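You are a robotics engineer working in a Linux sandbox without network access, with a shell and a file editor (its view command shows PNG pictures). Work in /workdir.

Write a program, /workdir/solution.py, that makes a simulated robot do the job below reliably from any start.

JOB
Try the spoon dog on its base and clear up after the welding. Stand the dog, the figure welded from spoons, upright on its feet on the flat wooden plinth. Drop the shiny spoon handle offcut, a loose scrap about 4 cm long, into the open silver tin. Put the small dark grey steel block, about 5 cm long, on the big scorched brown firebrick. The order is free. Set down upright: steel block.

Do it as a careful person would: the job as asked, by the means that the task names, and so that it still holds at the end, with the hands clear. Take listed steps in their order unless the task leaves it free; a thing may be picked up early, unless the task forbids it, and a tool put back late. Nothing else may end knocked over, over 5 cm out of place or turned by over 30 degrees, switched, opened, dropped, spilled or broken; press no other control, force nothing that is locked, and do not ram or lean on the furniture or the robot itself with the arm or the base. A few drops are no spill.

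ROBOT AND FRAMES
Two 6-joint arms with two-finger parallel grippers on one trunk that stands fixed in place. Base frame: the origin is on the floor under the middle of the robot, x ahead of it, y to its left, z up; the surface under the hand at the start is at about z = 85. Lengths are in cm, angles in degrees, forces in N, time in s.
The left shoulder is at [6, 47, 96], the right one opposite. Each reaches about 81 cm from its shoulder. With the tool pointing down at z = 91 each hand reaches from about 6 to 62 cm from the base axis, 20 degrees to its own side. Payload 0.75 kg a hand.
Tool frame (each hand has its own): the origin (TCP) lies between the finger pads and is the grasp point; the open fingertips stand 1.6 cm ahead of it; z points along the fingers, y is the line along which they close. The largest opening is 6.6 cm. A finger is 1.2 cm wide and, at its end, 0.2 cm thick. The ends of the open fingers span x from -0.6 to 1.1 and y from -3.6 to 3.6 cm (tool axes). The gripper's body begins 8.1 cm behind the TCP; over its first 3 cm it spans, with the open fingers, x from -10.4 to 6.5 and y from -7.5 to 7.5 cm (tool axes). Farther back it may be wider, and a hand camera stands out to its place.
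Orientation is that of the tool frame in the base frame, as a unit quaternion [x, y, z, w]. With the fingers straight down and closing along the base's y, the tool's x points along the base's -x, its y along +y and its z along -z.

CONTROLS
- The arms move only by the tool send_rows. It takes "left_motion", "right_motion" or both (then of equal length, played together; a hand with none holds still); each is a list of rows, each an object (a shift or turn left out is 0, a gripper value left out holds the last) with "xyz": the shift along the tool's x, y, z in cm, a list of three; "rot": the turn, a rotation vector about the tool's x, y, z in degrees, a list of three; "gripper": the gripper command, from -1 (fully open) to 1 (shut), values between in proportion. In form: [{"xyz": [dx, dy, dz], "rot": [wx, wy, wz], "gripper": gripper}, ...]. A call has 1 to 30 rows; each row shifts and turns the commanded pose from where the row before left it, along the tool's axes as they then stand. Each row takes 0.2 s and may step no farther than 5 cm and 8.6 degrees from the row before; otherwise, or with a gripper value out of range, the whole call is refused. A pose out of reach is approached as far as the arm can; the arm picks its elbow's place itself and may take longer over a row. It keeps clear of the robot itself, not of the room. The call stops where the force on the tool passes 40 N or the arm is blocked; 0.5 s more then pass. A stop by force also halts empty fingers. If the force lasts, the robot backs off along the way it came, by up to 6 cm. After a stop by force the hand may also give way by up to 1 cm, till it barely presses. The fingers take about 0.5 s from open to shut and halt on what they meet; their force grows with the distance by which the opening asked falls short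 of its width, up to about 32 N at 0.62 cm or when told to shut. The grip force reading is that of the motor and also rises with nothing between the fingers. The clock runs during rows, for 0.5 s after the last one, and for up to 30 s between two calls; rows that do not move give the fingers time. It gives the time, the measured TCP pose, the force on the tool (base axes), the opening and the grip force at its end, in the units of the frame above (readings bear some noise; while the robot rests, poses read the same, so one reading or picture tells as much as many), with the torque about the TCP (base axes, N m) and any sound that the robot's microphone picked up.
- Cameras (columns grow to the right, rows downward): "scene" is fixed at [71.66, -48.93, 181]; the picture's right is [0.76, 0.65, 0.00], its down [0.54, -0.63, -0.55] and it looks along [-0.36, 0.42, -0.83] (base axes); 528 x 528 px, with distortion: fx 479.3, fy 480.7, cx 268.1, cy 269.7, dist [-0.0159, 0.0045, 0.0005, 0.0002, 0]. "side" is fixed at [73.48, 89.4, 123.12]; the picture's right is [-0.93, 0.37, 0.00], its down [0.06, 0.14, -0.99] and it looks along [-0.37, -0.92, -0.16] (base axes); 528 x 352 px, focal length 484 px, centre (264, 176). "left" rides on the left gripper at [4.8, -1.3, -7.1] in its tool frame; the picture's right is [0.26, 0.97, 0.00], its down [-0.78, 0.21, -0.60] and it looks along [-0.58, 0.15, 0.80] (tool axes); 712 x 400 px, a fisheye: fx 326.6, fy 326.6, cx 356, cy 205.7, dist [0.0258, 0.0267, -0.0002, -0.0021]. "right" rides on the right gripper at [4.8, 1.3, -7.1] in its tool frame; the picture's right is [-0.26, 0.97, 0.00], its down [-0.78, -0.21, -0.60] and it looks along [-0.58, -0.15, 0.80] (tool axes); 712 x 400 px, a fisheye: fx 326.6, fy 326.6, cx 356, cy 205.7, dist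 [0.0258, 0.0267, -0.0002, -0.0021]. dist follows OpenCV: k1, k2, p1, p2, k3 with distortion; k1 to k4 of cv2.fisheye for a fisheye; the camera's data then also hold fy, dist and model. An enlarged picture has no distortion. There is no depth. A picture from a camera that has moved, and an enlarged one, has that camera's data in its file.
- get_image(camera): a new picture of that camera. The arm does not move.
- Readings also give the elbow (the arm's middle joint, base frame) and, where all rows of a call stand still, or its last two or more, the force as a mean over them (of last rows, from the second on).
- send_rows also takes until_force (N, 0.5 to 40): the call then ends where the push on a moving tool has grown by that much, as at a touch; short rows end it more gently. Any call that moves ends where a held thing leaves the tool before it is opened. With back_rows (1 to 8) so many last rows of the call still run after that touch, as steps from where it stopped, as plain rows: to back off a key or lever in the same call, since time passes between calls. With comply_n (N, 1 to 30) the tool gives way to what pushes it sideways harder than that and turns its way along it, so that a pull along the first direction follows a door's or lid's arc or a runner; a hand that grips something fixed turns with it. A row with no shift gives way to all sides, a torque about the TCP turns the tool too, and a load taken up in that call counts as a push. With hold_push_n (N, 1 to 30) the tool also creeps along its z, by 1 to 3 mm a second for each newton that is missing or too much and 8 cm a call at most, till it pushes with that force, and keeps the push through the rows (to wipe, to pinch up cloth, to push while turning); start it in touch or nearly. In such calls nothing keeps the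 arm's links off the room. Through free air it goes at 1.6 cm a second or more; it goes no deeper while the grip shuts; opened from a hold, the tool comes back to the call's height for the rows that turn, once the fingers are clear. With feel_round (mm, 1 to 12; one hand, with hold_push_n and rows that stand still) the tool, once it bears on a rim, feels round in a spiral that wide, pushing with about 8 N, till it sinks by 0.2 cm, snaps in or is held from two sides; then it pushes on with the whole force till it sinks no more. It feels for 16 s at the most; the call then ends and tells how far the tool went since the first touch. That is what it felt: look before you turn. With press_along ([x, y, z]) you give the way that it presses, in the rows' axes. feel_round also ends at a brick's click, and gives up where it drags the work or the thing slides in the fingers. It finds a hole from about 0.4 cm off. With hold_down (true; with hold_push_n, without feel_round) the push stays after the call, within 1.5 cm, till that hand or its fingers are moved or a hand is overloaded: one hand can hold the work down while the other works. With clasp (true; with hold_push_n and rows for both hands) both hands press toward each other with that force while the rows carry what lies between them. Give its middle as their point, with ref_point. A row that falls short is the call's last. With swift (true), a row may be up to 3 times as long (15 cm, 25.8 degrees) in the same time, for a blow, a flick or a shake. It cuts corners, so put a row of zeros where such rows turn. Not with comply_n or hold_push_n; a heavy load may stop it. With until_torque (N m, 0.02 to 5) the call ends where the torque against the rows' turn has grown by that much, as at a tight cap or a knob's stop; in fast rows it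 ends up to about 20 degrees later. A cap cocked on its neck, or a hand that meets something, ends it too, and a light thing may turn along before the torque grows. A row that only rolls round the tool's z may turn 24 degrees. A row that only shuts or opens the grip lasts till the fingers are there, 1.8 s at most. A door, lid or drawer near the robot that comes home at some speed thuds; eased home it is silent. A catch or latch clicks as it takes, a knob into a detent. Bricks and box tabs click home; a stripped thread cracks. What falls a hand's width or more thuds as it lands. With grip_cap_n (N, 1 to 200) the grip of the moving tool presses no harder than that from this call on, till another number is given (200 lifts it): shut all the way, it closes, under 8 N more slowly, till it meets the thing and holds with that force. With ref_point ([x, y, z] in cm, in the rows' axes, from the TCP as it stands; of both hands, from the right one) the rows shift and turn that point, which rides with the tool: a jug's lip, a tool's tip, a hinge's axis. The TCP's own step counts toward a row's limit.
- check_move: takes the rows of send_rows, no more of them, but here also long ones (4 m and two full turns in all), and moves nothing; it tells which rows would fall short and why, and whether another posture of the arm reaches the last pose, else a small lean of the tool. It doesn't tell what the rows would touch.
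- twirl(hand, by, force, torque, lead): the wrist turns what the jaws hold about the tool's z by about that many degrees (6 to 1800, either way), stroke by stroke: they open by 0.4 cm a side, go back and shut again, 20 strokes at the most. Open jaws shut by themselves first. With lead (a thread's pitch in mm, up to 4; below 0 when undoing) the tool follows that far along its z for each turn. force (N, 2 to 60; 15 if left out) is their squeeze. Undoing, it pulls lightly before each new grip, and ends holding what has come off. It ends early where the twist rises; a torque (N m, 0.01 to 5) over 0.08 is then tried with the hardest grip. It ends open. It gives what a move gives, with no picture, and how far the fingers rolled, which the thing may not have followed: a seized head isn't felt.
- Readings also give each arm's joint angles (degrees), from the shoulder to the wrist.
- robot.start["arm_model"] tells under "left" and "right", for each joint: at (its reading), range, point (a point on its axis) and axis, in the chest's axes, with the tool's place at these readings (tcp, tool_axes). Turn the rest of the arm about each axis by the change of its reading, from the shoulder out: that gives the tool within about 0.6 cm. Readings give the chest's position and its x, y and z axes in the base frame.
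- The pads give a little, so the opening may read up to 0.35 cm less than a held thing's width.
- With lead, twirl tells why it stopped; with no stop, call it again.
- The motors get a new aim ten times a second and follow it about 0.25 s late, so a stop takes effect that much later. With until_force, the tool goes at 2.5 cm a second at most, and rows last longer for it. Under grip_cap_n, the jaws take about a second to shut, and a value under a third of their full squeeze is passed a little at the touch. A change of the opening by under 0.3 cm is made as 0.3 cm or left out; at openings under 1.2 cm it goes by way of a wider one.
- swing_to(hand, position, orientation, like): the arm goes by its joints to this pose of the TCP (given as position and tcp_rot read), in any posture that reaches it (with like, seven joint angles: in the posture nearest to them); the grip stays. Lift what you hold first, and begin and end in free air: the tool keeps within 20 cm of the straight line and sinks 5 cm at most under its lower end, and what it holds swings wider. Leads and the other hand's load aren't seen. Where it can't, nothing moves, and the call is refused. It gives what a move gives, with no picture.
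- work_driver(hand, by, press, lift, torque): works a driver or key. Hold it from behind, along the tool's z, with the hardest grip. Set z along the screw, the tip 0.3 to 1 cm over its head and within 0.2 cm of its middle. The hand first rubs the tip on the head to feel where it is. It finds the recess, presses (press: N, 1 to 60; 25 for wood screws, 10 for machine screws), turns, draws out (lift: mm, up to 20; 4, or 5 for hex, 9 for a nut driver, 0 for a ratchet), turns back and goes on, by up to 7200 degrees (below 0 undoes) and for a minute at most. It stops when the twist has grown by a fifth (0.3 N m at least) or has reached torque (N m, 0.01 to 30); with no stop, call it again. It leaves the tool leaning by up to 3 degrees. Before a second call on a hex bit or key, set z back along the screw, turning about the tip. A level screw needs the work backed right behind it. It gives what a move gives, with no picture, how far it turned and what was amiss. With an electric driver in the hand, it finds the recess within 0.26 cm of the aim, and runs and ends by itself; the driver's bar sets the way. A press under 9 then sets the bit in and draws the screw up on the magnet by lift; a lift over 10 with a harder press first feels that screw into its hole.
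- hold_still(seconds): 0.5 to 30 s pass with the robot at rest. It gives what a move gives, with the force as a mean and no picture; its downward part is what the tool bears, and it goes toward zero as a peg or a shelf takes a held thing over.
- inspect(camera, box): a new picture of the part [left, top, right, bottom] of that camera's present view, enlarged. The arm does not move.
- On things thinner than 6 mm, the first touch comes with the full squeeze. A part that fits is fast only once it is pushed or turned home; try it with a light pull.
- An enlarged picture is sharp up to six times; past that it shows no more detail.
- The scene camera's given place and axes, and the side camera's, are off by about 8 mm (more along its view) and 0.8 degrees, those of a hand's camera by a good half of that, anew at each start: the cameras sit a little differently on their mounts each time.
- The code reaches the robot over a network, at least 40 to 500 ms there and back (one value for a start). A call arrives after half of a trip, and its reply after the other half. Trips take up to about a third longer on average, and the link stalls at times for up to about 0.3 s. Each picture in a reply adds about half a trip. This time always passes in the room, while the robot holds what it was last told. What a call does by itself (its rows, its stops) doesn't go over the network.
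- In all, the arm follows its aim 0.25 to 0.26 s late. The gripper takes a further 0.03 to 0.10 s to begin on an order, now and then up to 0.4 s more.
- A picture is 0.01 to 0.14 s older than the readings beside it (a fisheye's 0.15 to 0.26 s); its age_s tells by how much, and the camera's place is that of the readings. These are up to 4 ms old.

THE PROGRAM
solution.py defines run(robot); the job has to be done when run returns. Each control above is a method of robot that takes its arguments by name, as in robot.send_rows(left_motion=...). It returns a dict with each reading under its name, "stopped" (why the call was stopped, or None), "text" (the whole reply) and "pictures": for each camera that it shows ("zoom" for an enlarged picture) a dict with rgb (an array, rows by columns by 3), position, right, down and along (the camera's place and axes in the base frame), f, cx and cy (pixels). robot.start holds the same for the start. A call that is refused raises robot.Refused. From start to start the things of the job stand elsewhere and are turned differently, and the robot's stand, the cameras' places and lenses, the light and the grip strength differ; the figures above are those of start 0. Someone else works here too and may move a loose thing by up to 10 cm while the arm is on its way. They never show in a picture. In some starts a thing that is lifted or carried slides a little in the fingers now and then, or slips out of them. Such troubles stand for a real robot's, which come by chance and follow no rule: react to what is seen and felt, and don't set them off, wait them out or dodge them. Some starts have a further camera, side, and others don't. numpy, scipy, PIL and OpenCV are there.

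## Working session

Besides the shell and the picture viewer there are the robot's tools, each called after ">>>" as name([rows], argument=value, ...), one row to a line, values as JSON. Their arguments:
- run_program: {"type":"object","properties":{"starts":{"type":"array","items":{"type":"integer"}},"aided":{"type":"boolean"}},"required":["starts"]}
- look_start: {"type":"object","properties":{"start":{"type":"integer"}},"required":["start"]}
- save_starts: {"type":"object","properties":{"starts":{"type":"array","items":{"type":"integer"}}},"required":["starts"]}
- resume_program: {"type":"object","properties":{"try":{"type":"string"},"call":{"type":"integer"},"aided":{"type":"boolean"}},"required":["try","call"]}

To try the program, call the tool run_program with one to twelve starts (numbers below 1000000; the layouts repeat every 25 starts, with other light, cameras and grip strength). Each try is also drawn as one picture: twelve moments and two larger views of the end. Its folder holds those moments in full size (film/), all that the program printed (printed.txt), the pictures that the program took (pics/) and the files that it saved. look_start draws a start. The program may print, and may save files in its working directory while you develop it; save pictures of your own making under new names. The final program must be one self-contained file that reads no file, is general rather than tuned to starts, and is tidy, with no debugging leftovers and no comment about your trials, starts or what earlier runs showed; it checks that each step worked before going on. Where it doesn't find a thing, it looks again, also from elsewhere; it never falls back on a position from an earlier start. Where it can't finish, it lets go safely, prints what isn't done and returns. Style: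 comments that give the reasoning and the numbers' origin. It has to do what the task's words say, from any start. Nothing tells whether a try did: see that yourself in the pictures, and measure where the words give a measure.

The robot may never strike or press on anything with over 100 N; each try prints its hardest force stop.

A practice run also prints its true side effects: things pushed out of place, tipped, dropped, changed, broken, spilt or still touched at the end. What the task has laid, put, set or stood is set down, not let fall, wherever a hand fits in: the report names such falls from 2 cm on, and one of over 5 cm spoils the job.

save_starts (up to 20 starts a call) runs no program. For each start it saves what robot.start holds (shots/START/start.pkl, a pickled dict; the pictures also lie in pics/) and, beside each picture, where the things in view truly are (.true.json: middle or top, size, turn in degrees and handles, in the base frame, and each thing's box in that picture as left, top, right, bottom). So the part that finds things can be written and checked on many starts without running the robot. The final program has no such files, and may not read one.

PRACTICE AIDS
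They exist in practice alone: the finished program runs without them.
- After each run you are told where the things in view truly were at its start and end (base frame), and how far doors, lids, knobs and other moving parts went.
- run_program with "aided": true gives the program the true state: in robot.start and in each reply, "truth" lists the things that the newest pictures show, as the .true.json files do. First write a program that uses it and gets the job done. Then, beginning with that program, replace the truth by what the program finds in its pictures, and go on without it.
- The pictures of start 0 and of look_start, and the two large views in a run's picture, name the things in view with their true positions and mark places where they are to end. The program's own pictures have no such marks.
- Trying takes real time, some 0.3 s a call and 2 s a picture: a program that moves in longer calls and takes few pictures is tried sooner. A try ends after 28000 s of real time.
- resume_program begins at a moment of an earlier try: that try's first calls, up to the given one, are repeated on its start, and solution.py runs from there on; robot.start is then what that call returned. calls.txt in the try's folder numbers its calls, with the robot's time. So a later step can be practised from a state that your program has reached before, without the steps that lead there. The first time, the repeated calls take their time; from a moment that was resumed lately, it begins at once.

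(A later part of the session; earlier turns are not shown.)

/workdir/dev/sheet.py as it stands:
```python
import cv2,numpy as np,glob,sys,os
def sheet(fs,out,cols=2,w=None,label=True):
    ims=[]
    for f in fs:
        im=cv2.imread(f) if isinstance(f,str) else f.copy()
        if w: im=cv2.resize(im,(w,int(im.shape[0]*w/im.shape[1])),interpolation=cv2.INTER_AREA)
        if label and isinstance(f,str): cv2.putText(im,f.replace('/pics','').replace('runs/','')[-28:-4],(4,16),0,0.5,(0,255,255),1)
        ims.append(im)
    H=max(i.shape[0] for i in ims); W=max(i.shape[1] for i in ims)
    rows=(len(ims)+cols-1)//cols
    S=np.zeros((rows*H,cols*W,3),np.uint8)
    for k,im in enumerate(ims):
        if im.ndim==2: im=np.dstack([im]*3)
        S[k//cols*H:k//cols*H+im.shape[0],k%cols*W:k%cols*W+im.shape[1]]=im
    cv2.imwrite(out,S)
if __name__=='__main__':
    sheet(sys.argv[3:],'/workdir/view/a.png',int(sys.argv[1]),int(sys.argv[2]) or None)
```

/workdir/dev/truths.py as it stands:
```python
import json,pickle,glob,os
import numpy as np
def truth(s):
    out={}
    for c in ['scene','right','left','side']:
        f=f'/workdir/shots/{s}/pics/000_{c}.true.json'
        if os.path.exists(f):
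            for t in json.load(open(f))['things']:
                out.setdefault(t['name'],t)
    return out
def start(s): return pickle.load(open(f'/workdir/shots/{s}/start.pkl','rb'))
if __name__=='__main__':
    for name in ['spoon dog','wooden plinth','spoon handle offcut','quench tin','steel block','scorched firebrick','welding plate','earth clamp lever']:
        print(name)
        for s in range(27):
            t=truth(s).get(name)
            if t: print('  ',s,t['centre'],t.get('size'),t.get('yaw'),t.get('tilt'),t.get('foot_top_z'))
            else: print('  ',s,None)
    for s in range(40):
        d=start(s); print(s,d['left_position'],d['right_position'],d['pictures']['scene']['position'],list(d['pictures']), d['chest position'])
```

View /workdir/view/b.png

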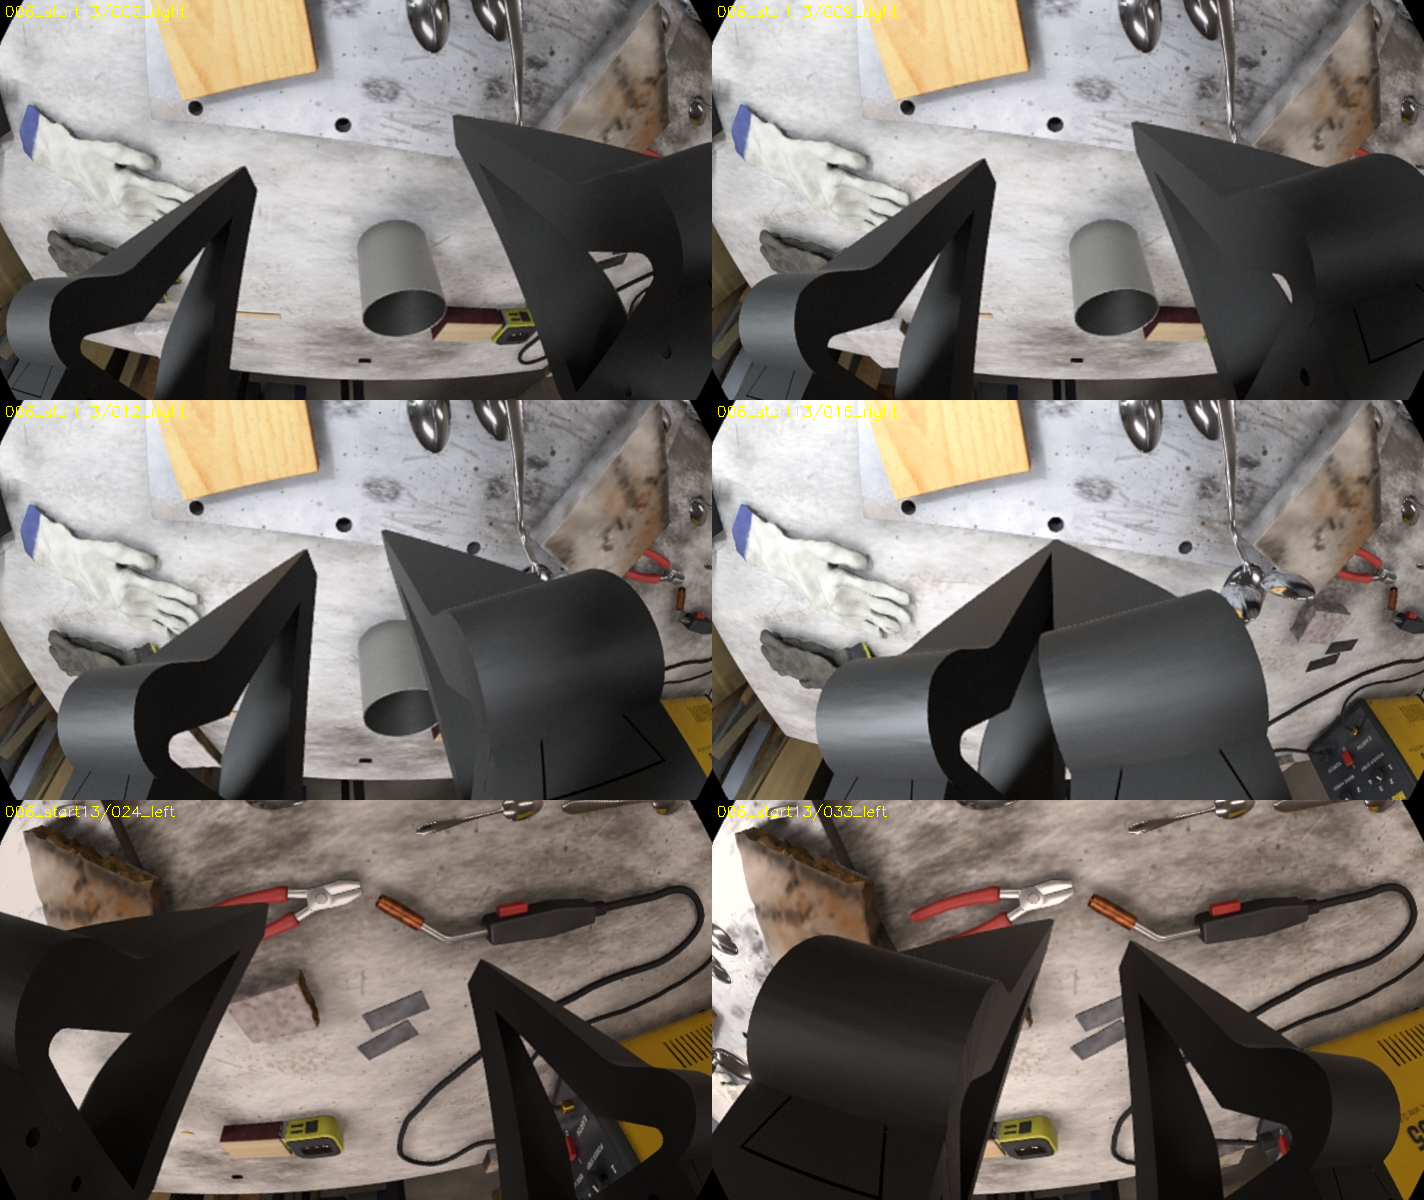

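View /workdir/view/a.png

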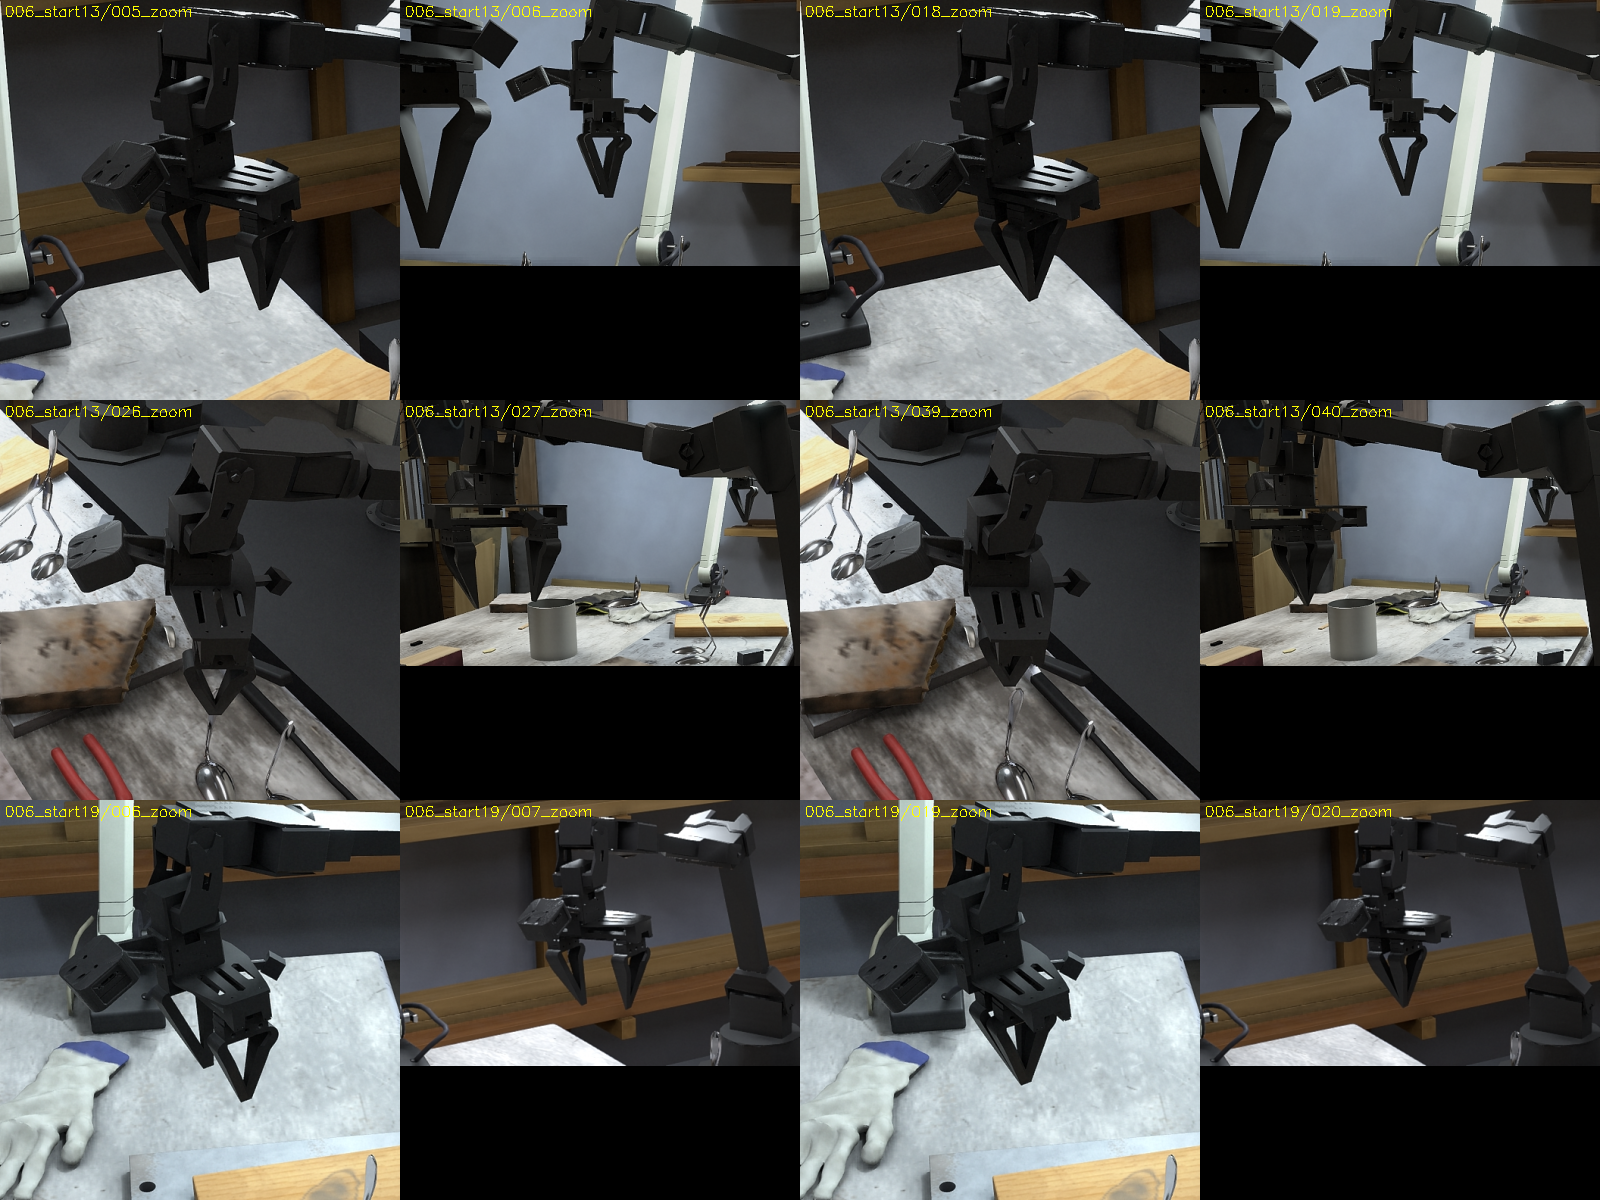

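```bash
cd /workdir && ls -la . src dev runs && cat build.sh && cat src/*.py
```

```text
.:
total 52
drwxr-xr-x  9 agent agent 4096 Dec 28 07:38 .
drwxr-xr-x 22 root  root  4096 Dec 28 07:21 ..
-rwxr-xr-x  1 agent agent  127 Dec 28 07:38 build.sh
drwxr-xr-x  2 agent agent 4096 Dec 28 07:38 dev
drwxr-xr-x  2 agent agent 4096 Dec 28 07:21 pics
drwxr-xr-x 13 agent agent 4096 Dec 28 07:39 runs
drwxr-xr-x 42 agent agent 4096 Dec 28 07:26 shots
-rw-r--r--  1 agent agent 8023 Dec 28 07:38 solution.py
drwxr-xr-x  2 agent agent 4096 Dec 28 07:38 src
drwxr-xr-x  3 agent agent 4096 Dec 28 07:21 start0
drwxr-xr-x  2 agent agent 4096 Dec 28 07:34 view

dev:
total 179788
drwxr-xr-x 2 agent agent      4096 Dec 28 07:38 .
drwxr-xr-x 9 agent agent      4096 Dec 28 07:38 ..
-rw-r--r-- 1 agent agent 184021567 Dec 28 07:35 cal.pkl
-rw-r--r-- 1 agent agent      2041 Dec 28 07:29 exp1.py
-rw-r--r-- 1 agent agent       603 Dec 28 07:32 exp2.py
-rw-r--r-- 1 agent agent      1818 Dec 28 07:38 exp3.py
-rw-r--r-- 1 agent agent      2694 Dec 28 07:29 geo.py
-rw-r--r-- 1 agent agent      3733 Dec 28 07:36 reg.py
-rw-r--r-- 1 agent agent       850 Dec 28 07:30 sheet.py
-rw-r--r-- 1 agent agent       586 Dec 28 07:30 t1.py
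-rw-r--r-- 1 agent agent       664 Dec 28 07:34 t2.py
-rw-r--r-- 1 agent agent      2756 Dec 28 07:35 t3.py
-rw-r--r-- 1 agent agent      1803 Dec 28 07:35 t4.py
-rw-r--r-- 1 agent agent      2676 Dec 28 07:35 t5.py
-rw-r--r-- 1 agent agent      1018 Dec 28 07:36 t6.py
-rw-r--r-- 1 agent agent       647 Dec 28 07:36 t7.py
-rw-r--r-- 1 agent agent       897 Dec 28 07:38 t8.py
-rw-r--r-- 1 agent agent      1774 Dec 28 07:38 t9.py
-rw-r--r-- 1 agent agent       958 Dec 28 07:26 truths.py
-rw-r--r-- 1 agent agent      2907 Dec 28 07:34 vis.py

runs:
total 52
drwxr-xr-x 13 agent agent 4096 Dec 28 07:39 .
drwxr-xr-x  9 agent agent 4096 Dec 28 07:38 ..
drwxr-xr-x  4 agent agent 4096 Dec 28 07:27 003_start0
drwxr-xr-x  4 agent agent 4096 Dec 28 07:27 003_start5
drwxr-xr-x  4 agent agent 4096 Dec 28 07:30 004_start0
drwxr-xr-x  4 agent agent 4096 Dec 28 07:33 005_start13
drwxr-xr-x  4 agent agent 4096 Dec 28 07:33 005_start15
drwxr-xr-x  4 agent agent 4096 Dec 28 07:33 005_start19
drwxr-xr-x  4 agent agent 4096 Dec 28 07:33 005_start28
drwxr-xr-x  4 agent agent 4096 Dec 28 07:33 005_start6
drwxr-xr-x  4 agent agent 4096 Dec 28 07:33 005_start8
drwxr-xr-x  4 agent agent 4096 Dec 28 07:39 006_start13
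drwxr-xr-x  4 agent agent 4096 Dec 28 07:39 006_start19

src:
total 20
drwxr-xr-x 2 agent agent 4096 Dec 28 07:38 .
drwxr-xr-x 9 agent agent 4096 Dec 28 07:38 ..
-rw-r--r-- 1 agent agent 4474 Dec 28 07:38 a_geometry.py
-rw-r--r-- 1 agent agent 1731 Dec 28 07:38 d_arm.py
#!/bin/bash
cd /workdir; cat src/*.py $@ > solution.py; python3 -c "import ast;ast.parse(open('/workdir/solution.py').read())"
import copy

import cv2
import numpy as np
from scipy.spatial import cKDTree
from scipy.spatial.transform import Rotation

# ------------------------------------------------------------------ geometry
# Lengths are in cm. A pose is a 4 x 4 matrix. A "twist" is a small shift and a
# small turn (rotation vector, radians) along the base's axes.

X, Y, Z = np.eye(3)


def unit(v):
    return v / np.linalg.norm(v, axis=-1, keepdims=True).clip(1e-9)


def turn(axis, degrees):
    return Rotation.from_rotvec(np.radians(degrees) * np.asarray(axis, float)).as_matrix()


def pose(position=(0, 0, 0), axes=np.eye(3)):
    T = np.eye(4)
    T[:3, :3], T[:3, 3] = axes, position
    return T


def shifted(T, shift):
    return pose(T[:3, 3] + shift, T[:3, :3])


def apply(T, points):
    return np.asarray(points, float) @ T[:3, :3].T + T[:3, 3]


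def inverse(T):
    return np.linalg.inv(T)


def heading(T):
    return np.degrees(np.arctan2(T[1, 0], T[0, 0]))


def twisted(T, twist):
    """The pose T, turned about its own origin and shifted."""
    return pose(T[:3, 3] + twist[:3], Rotation.from_rotvec(twist[3:]).as_matrix() @ T[:3, :3])


def twist_between(A, B):
    """The twist that takes pose A to pose B."""
    return np.r_[B[:3, 3] - A[:3, 3], Rotation.from_matrix(B[:3, :3] @ A[:3, :3].T).as_rotvec()]


def apart(A, B):
    """Distance (cm) and angle (degrees) between two poses."""
    twist = twist_between(A, B)
    return np.linalg.norm(twist[:3]), np.degrees(np.linalg.norm(twist[3:]))


def line(A, B, step=1.0, degrees=3.0):
    """Poses along the straight way from A (left out) to B."""
    distance, angle = apart(A, B)
    count = int(max(1, np.ceil(distance / step), np.ceil(angle / degrees)))
    twist = twist_between(A, B)
    return [twisted(A, twist * (k + 1) / count) for k in range(count)]


class View:
    """A picture and its camera; frame is the camera's pose (right, down, along)."""

    def __init__(self, picture):
        self.rgb = np.ascontiguousarray(picture["rgb"])
        u, _, vt = np.linalg.svd(np.column_stack([picture[k] for k in ("right", "down", "along")]))
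        self.frame = pose(picture["position"], u @ vt)
        self.focal = np.array([picture["f"], picture.get("fy", picture["f"])], float)
        self.centre = np.array([picture["cx"], picture["cy"]], float)
        self.lens = picture.get("model")
        self.dist = np.array(picture.get("dist", np.zeros(5)), float)
        # In logarithms a contrast is the same in light and in shade; the 30
        # keeps the grain of the blacks from counting as contrast.
        self.tone = cv2.GaussianBlur(np.log(self.rgb.astype(np.float32) + 30), (0, 0), 0.7)
        self.open = np.ones(self.rgb.shape[:2], np.uint8)  # 0 where the robot hides the room

    @property
    def eye(self):
        return self.frame[:3, 3]

    def at(self, frame):
        """The same picture, taken from a corrected place."""
        other = copy.copy(self)
        other.frame = frame
        return other

    def project(self, points):
        q = (np.asarray(points, float) - self.eye) @ self.frame[:3, :3]
        k = self.dist
        if self.lens == "fisheye":
            r = np.hypot(q[..., 0], q[..., 1]) + 1e-9
            angle = np.arctan2(r, q[..., 2])
            a2 = np.minimum(angle, 1.5) ** 2
            xy = q[..., :2] * (angle * (1 + a2 * (k[0] + a2 * (k[1] + a2 * (k[2] + a2 * k[3])))) / r)[..., None]
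        else:
            xy = q[..., :2] / np.maximum(q[..., 2:], 1e-3)
            if self.lens == "radial":
                x, y = xy[..., 0], xy[..., 1]
                r2 = np.minimum(x * x + y * y, 1.5)
                gain = 1 + r2 * (k[0] + r2 * (k[1] + r2 * k[4]))
                xy = np.stack([x * gain + 2 * k[2] * x * y + k[3] * (r2 + 2 * x * x),
                               y * gain + 2 * k[3] * x * y + k[2] * (r2 + 2 * y * y)], -1)
        return (xy * self.focal + self.centre).clip(-1e4, 1e4)

    def sample(self, image, uv):
        """Values of a picture-sized array at the pixels uv (0 outside the picture)."""
        flat = uv.reshape(-1, uv.shape[-2], 2).astype(np.float32)
        values = cv2.remap(image, flat[..., 0], flat[..., 1], cv2.INTER_LINEAR)
        return values.reshape(uv.shape[:-1] + image.shape[2:])

    def shows(self, uv):
        height, width = self.open.shape
        within = (uv > 4).all(-1) & (uv[..., 0] < width - 5) & (uv[..., 1] < height - 5)
        return within & (self.sample(self.open, uv) > 0)


# ---------------------------------------------------------------------- arms
# Link lengths and the elbow's set-off are those of robot.start["arm_model"].

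UPPER_ARM, FOREARM, HAND, SET_OFF = 30.58, 30.0, 20.0, 11.23
FULL_GAP = 6.6
TOOL_AXES = np.column_stack([-Z, Y, X])  # the tool's axes in those of the last link
DOWN = np.column_stack([-X, Y, -Z])


def forward(shoulder, q):
    """Tool pose, and a point on and the axis of each joint, at the angles q (degrees)."""
    swing = turn(Z, q[0])
    elbow = shoulder + swing @ turn(Y, q[1] + SET_OFF) @ Z * UPPER_ARM
    fore = swing @ turn(Y, q[1] + q[2] - 90)
    wrist = elbow + fore[:, 0] * FOREARM
    rolled = fore @ turn(X, q[3])
    last = rolled @ turn(Y, q[4]) @ turn(X, q[5])
    points = np.array([shoulder, shoulder, elbow, wrist, wrist, wrist])
    axes = np.array([Z, swing[:, 1], swing[:, 1], fore[:, 0], rolled[:, 1], last[:, 0]])
    return pose(wrist + last[:, 0] * HAND, last @ TOOL_AXES), points, axes


def joint_angles(shoulder, T):
    """The elbow-up posture for the tool pose T; out of reach, the arm is left straight."""
    d = T[:3, 3] - HAND * T[:3, 2] - shoulder
    span = np.linalg.norm(d)
    lean = np.arctan2(np.hypot(d[0], d[1]), d[2])
    upper, fore = (np.arccos(np.clip((a * a + span * span - b * b) / (2 * a * span), -1, 1))
                   for a, b in ((UPPER_ARM, FOREARM), (FOREARM, UPPER_ARM)))
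    q0, q1, q2 = np.degrees([np.arctan2(d[1], d[0]), lean - upper, upper + fore]) + [0, -SET_OFF, SET_OFF]
    M = (turn(Z, q0) @ turn(Y, q1 + q2 - 90)).T @ T[:3, :3] @ TOOL_AXES.T
    wrist = np.arctan2(M[1, 0], -M[2, 0]), np.arccos(M[0, 0].clip(-1, 1)), np.arctan2(M[0, 1], M[0, 2])
    return np.r_[q0, q1, q2, np.degrees(wrist)]
```

View /workdir/start0/pics/000_scene.png

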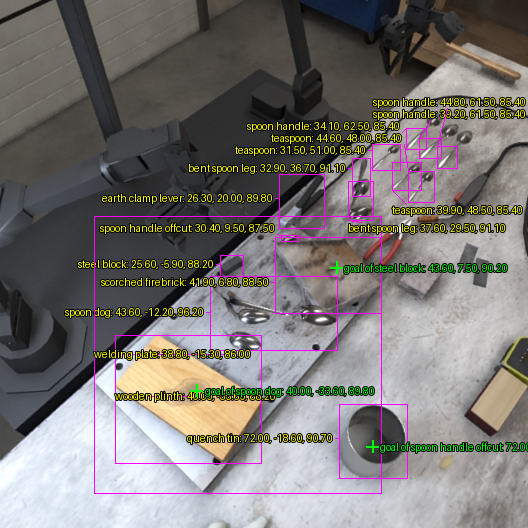

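```bash
cd /workdir && cat dev/geo.py dev/vis.py dev/reg.py dev/t3.py
```

```text
import numpy as np, cv2
from scipy.spatial.transform import Rotation as Rot

def unit(v):
    v=np.asarray(v,float); return v/np.linalg.norm(v,axis=-1,keepdims=True)

class Cam:
    def __init__(self,pic):
        self.rgb=pic.get('rgb')
        self.p=np.array(pic['position'],float)
        u,_,vt=np.linalg.svd(np.column_stack([pic['right'],pic['down'],pic['along']]))
        self.R=u@vt
        self.f=np.array([pic['f'],pic.get('fy',pic['f'])],float)
        self.c=np.array([pic['cx'],pic['cy']],float)
        self.model=pic.get('model'); self.dist=np.array(pic.get('dist',np.zeros(5)),float)
    def moved(self,d):
        import copy
        o=copy.copy(self); o.R=Rot.from_rotvec(d[3:6]).as_matrix()@self.R; o.p=self.p+d[:3]; return o
    def project(self,P):
        q=(np.asarray(P,float)-self.p)@self.R
        k=self.dist
        if self.model=='fisheye':
            r=np.hypot(q[...,0],q[...,1])+1e-9
            t=np.arctan2(r,q[...,2]); t2=np.minimum(t,1.5)**2
            xy=q[...,:2]*(t*(1+t2*(k[0]+t2*(k[1]+t2*(k[2]+t2*k[3]))))/r)[...,None]
        else:
            xy=q[...,:2]/np.maximum(q[...,2:],1e-3)
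            if self.model=='radial':
                x,y=xy[...,0],xy[...,1]; r2=np.minimum(x*x+y*y,1.5)
                g=1+r2*(k[0]+r2*(k[1]+r2*k[4]))
                xy=np.stack([x*g+2*k[2]*x*y+k[3]*(r2+2*x*x),y*g+k[2]*(r2+2*y*y)+2*k[3]*x*y],-1)
        return xy*self.f+self.c
    def rays(self,uv):
        xy=(np.asarray(uv,float)-self.c)/self.f; k=self.dist
        if self.model=='fisheye':
            r=np.hypot(xy[...,0],xy[...,1])+1e-9; t=r.copy()
            for _ in range(8):
                t2=t*t; t=r/(1+t2*(k[0]+t2*(k[1]+t2*(k[2]+t2*k[3]))))
            q=np.concatenate([xy*(np.sin(t)/r)[...,None],np.cos(t)[...,None]],-1)
        else:
            if self.model=='radial':
                xy=cv2.undistortPoints(xy.reshape(-1,1,2),np.eye(3),k).reshape(xy.shape)
            q=unit(np.concatenate([xy,np.ones_like(xy[...,:1])],-1))
        return q@self.R.T
    def on_plane(self,uv,z):
        d=self.rays(uv); return self.p+d*((z-self.p[2])/d[...,2])[...,None]

def ortho(cam,x0,x1,y0,y1,z,res,img=None):
    """rows run along +x, columns along +y"""
    xs=np.arange(x0,x1,res); ys=np.arange(y0,y1,res)
    P=np.stack(np.broadcast_arrays(xs[:,None],ys[None,:],z),-1)
    uv=cam.project(P).astype(np.float32)
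    img=cam.rgb if img is None else img
    ok=(uv[...,0]>=0)&(uv[...,1]>=0)&(uv[...,0]<=img.shape[1]-1)&(uv[...,1]<=img.shape[0]-1)
    return cv2.remap(img,uv[...,0],uv[...,1],cv2.INTER_LINEAR),ok

def load(path):
    import json
    d=json.load(open(path+'.json')); d['rgb']=cv2.imread(path+'.png')[...,::-1].copy(); return Cam(d)
from geo import *
from scipy.ndimage import gaussian_filter1d

def sample(img,uv):
    flat=uv.reshape(-1,uv.shape[-2],2).astype(np.float32)
    out=cv2.remap(img,flat[...,0],flat[...,1],cv2.INTER_LINEAR,borderMode=cv2.BORDER_REPLICATE)
    return out.reshape(uv.shape[:-1]+img.shape[2:])
def inside(cam,uv,m=2):
    h,w=cam.rgb.shape[:2]
    return (uv[...,0]>m)&(uv[...,1]>m)&(uv[...,0]<w-1-m)&(uv[...,1]<h-1-m)
def tone(cam):
    if not hasattr(cam,'_tone'):
        cam._tone=cv2.GaussianBlur(np.log(cam.rgb.astype(np.float32)+30),(0,0),0.7)
    return cam._tone
def polyline(pts,step,closed=False):
    pts=np.asarray(pts,float)
    if closed: pts=np.vstack([pts,pts[:1]])
    L=np.r_[0,np.cumsum(np.linalg.norm(np.diff(pts,axis=0),axis=1))]
    n=max(1,int(round(L[-1]/step))); s=(np.arange(n)+0.5)*L[-1]/n
    i=np.searchsorted(L,s)-1; T=unit(pts[i+1]-pts[i])
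    return np.hstack([pts[i]+T*(s-L[i])[:,None],T])
def circle(x,y,z,r,n):
    a=(np.arange(n)+0.5)*2*np.pi/n
    return np.stack([x+r*np.cos(a),y+r*np.sin(a),0*a+z,-np.sin(a),np.cos(a),0*a],1)

def fit_edges(scene,x0,sigma,reach,final=0.06,rounds=3):
    """scene(x) -> list of (cam, edges[N,6]); x is moved so that the edges lie on picture edges"""
    x0=np.asarray(x0,float); x=x0.copy(); sigma=np.asarray(sigma,float)
    for span in np.geomspace(reach,max(4*final,reach/4),rounds):
        s=np.linspace(-span,span,41 if span<0.6 else 61)
        base=scene(x); nudged=[scene(x+1e-3*e) for e in np.eye(len(x))]
        Js,Fs=[],[]
        for k,(cam,E) in enumerate(base):
            uv=cam.project(E[:,:3]); t=unit(cam.project(E[:,:3]+0.01*E[:,3:6])-uv); n=t[:,::-1]*[-1,1]
            ppc=cam.f[0]/np.linalg.norm(E[:,:3]-cam.p,axis=1)
            J=np.stack([((m[k][0].project(m[k][1][:,:3])-uv)*n).sum(1)/ppc/1e-3 for m in nudged],1)
            line=uv[:,None]+n[:,None]*(s*ppc[:,None])[...,None]
            g=sum(sample(tone(cam),line+(n+a*t)[:,None])-sample(tone(cam),line+(a*t-n)[:,None]) for a in(-2,0,2))/3
            g=np.linalg.norm(g,axis=-1)/3**.5
            F=g*g/(g*g+0.12**2)*np.sqrt(g+0.05)*inside(cam,line)
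            Js.append(J);Fs.append(F)
        J,F=np.vstack(Js),np.vstack(Fs); d=np.zeros(len(x))
        for width in np.geomspace(span/2,max(final,span/8),12):
            K=np.exp(-0.5*((s-(J@d)[:,None])/width)**2); W=K*F
            mass=W.sum(1)/K.sum(1).clip(1e-6); aim=(W*s).sum(1)/W.sum(1).clip(1e-9)
            w=mass/(mass+0.03)/(2*width)**2
            d=np.linalg.solve(J.T@(J*w[:,None])+np.diag(sigma**-2.),J.T@(w*aim)+(x0-x)/sigma**2)
        x=x+d
    return x,mass,aim-J@d
def draw(cam,E,col=(0,255,0),im=None,k=1):
    if im is None: im=cv2.resize(cam.rgb[...,::-1],None,fx=k,fy=k,interpolation=cv2.INTER_CUBIC)
    for u,v in (cam.project(E[:,:3])+0.5)*k-0.5:
        if abs(u)<5000 and abs(v)<5000: cv2.circle(im,(int(round(u*8)),int(round(v*8))),6,col,-1,cv2.LINE_AA,3)
    return im
from vis import *
from scipy.optimize import least_squares
def texture(cam,box,z,res,mask=None):
    g=tone(cam).mean(2) if mask is None else np.where(mask,tone(cam).mean(2),np.nan).astype(np.float32)
    im,ok=ortho(cam,*box,z,res,g); ok&=np.isfinite(im)
    im=np.where(ok,im,0).astype(np.float32); w=ok.astype(np.float32)
    blur=lambda a,s: cv2.GaussianBlur(a,(0,0),s/res)
    band=blur(im,0.08)/blur(w,0.08).clip(1e-3)-blur(im,0.6)/blur(w,0.6).clip(1e-3)
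    band=np.tanh(band/0.12)*w
    return band,w
def finger_mask(cam):
    g=cv2.GaussianBlur(cam.rgb.max(2),(0,0),2)
    dark=cv2.morphologyEx((g<85).astype(np.uint8),cv2.MORPH_OPEN,np.ones((9,9)))
    n,lab=cv2.connectedComponents(dark)
    keep=np.isin(lab,[k for k in np.unique(lab[-3:]) if k])
    return cv2.dilate(keep.astype(np.uint8),np.ones((9,9)))==0
def matches(ref,cam,box,z,res,half,reach,mask):
    b,wb=texture(cam,box,z,res,mask); a,wa=ref
    h,r=int(half/res),int(reach/res); b=np.pad(b,r); wbp=np.pad(wb,r)
    out=[]
    for i in range(h,a.shape[0]-h,h):
        for j in range(h,a.shape[1]-h,h):
            if wa[i-h:i+h+1,j-h:j+h+1].mean()<0.8: continue
            win=np.s_[i-h:i+h+2*r+1,j-h:j+h+2*r+1]
            if wbp[win].mean()<0.5: continue
            m=cv2.matchTemplate(b[win]+np.random.default_rng(0).normal(0,0.01,b[win].shape).astype(np.float32),a[i-h:i+h+1,j-h:j+h+1],cv2.TM_CCOEFF_NORMED)
            _,top,_,(v,u)=cv2.minMaxLoc(m)
            if top<0.35 or not(0<u<2*r and 0<v<2*r): continue
            du=(m[u+1,v]-m[u-1,v])/(4*top-2*m[u+1,v]-2*m[u-1,v]+1e-9); dv=(m[u,v+1]-m[u,v-1])/(4*top-2*m[u,v+1]-2*m[u,v-1]+1e-9)
            P=np.array([box[0]+i*res,box[2]+j*res,z]); out.append(np.r_[P,cam.rays(cam.project(P+[(u+du-r)*res,(v+dv-r)*res,0]))@cam.R,top])
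    return np.array(out).reshape(-1,7)
def turned(c,x,pivot):
    import copy
    o=copy.copy(c); Q=Rot.from_rotvec(x[3:6]).as_matrix(); o.R=Q@c.R; o.p=pivot+Q@(c.p-pivot)+x[:3]; return o
def register(ref,cam,pivot,box,z,res,sigma=np.array([1.5,1.5,1.5,.07,.07,.07]),verbose=False):
    mask=finger_mask(cam); tone(cam); x=np.zeros(6); rng=np.random.default_rng(0)
    for half,reach,tol in((2.0,5,0.4),(1.6,1.5,0.2),(1.3,0.6,0.1)):
        M=matches(ref,turned(cam,x,pivot),box,z,res,half,reach,mask)
        if len(M)<6: return None,0
        def err(x):
            c=turned(cam,x,pivot); d=M[:,3:6]@c.R.T
            return (c.p+d*((M[:,2]-c.p[2])/np.minimum(d[:,2],-0.05))[:,None]-M[:,:3])[:,:2]
        if reach>2:
            e=err(x); J=np.stack([(err(x+1e-4*k)-e)/1e-4 for k in np.eye(6)],-1); best=-1
            for _ in range(400):
                i=rng.choice(len(M),3,replace=False,p=M[:,6]**3/(M[:,6]**3).sum()); A=J[i].reshape(6,6)/0.25
                d=np.linalg.solve(A.T@A+np.diag(sigma**-2.),-A.T@e[i].ravel()/0.25)
                s=(M[:,6]*np.exp(-((e+J@d)**2).sum(1)/2/tol**2)).sum()-0.1*((d/sigma)**2).sum()
                if s>best: best,xb=s,d
            x=xb
        for _ in range(8):
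            e=err(x); J=np.stack([(err(x+1e-4*k)-e)/1e-4 for k in np.eye(6)],-1)
            w=M[:,6]**2/(1+(e**2).sum(1)/tol**2)**2/tol**2
            H=np.einsum('n,nai,naj->ij',w,J,J)+np.diag(sigma**-2.)
            x=x-np.linalg.solve(H,np.einsum('n,nai,na->i',w,J,e)+x/sigma**2)
        good=np.linalg.norm(err(x),axis=1)<1.5*tol
        if verbose: print('    ',len(M),good.sum(),np.round(x[:3],2),np.round(np.degrees(x[3:]),2))
    register.M=M[good]; register.sd=np.sqrt(np.diag(np.linalg.inv(H)))
    return x,good.sum()
def reference(cams,pc,res=0.08):
    box=(pc[0]-15.4,pc[0]+15.4,pc[1]-28.6,pc[1]+28.6)
    T=[texture(c,box,87,res) for c in cams]; w=sum(t[1] for t in T)
    return (sum(t[0] for t in T)/w.clip(1),w.clip(0,1)),box,87,res
import sys; sys.path.insert(0,'dev')
from vis import *
from sheet import sheet
from truths import truth
import pickle
H=np.array([(x,y) for x in(-13.85,13.85) for y in(-23.33,-8.0,6.5,20.6)])
def plate(H,r=0.82,L=28.7,W=15.45):
    return np.vstack([circle(x,y,0,r,16) for x,y in H]+[polyline([(-W,-L,0),(W,-L,0),(W,L,0),(-W,L,0)],1.0,True)])
def mv(c,x,pivot):
    o=c.moved(np.zeros(6)); Q=Rot.from_rotvec(x[3:6]).as_matrix(); o.R=Q@c.R; o.p=pivot+Q@(c.p-pivot)+x[:3]; tone(c); o._tone=c._tone; return o
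def holes_shift(cams,pc):
    res=0.15; box=(pc[0]-24,pc[0]+24,pc[1]-36,pc[1]+36); acc=0;w=0
    for c in cams:
        im,ok=ortho(c,*box,87,res,tone(c).mean(2)); acc=acc+im*ok; w=w+ok
    g=(acc/np.maximum(w,1)).astype(np.float32)
    yy,xx=np.mgrid[-9:10,-9:10]*res; r=np.hypot(xx,yy); T=np.clip((r-0.82)/0.2,-1,1).astype(np.float32)
    m=cv2.matchTemplate(np.pad(g,9,mode='edge'),T,cv2.TM_CCOEFF_NORMED).clip(0)**3
    m=cv2.dilate(m,np.ones((7,7))); m=cv2.GaussianBlur(m,(0,0),1.5)
    best=(0,)
    for yaw in np.radians(np.arange(-3,3.1,1)):
        Hh=H@np.array([[np.cos(yaw),np.sin(yaw)],[-np.sin(yaw),np.cos(yaw)]])
        sc=sum(np.roll(m,(-int(round(x/res)),-int(round(y/res))),(0,1)) for x,y in Hh)
        i,j=np.unravel_index(sc.argmax(),sc.shape)
        if sc.max()>best[0]: best=(sc.max(),box[0]+i*res,box[2]+j*res,yaw)
    return best
data={}
for s,R,ks,dk in [(s,f'runs/005_start{s}/pics/',ks,dk) for s in (6,8,13,15,19,28) for ks,dk in (((1,2,3),4),((5,6,7),8))]+[(0,'runs/004_start0/pics/',(1,2,3),2)]:
    pc=np.array(truth(s)['welding plate']['centre'])+[0,0,1]; pc[0]=round(pc[0]-38.75,0)+38.75
    cams=[load(R+'%03d_zoom'%k) for k in ks]
    sc,x,y,yaw=holes_shift(cams,pc)
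    x0=np.r_[pc[0]-x,pc[1]-y,0,0,0,-yaw]
    data[(s,ks[0])]=[cams,pc,x0,load(R+'%03d_zoom'%dk)]
rad,L,W=0.82,28.7,15.45
for it in range(3):
    for key,(cams,pc,x0,_) in data.items():
        E=plate(H,rad); E[:,:3]+=pc
        x,mass,res=fit_edges(lambda x:[(mv(c,x,pc),E) for c in cams],x0,[2,2,2,.03,.03,.03],0.7)
        data[key][2]=x
        if it==2: print(key,np.round(x[:3],2),np.round(np.degrees(x[3:]),2),np.round(mass.mean(),3))
    views=[(mv(c,x,pc),pc) for key,(cams,pc,x,_) in data.items() for c in cams if key[1]==1]
    p,mass,res=fit_edges(lambda p:[(c,plate(p[:16].reshape(8,2),p[16])+np.r_[pc,0,0,0]) for c,pc in views],np.r_[H.ravel(),rad],np.ones(17),0.4)
    H=p[:16].reshape(8,2); rad=p[16]; print(np.round(p,2))
pickle.dump({k:([mv(c,x,pc) for c in cams],pc,mv(d,x,pc)) for k,(cams,pc,x,d) in data.items()},open('dev/cal.pkl','wb'))
E=plate(H,rad)
sheet([draw(mv(data[k][0][i],data[k][2],data[k][1]),E+np.r_[data[k][1],0,0,0]) for k,i in [((6,1),0),((15,1),1),((8,1),2),((6,5),1),((8,5),1),((19,5),1)]],'view/a.png',3)
```

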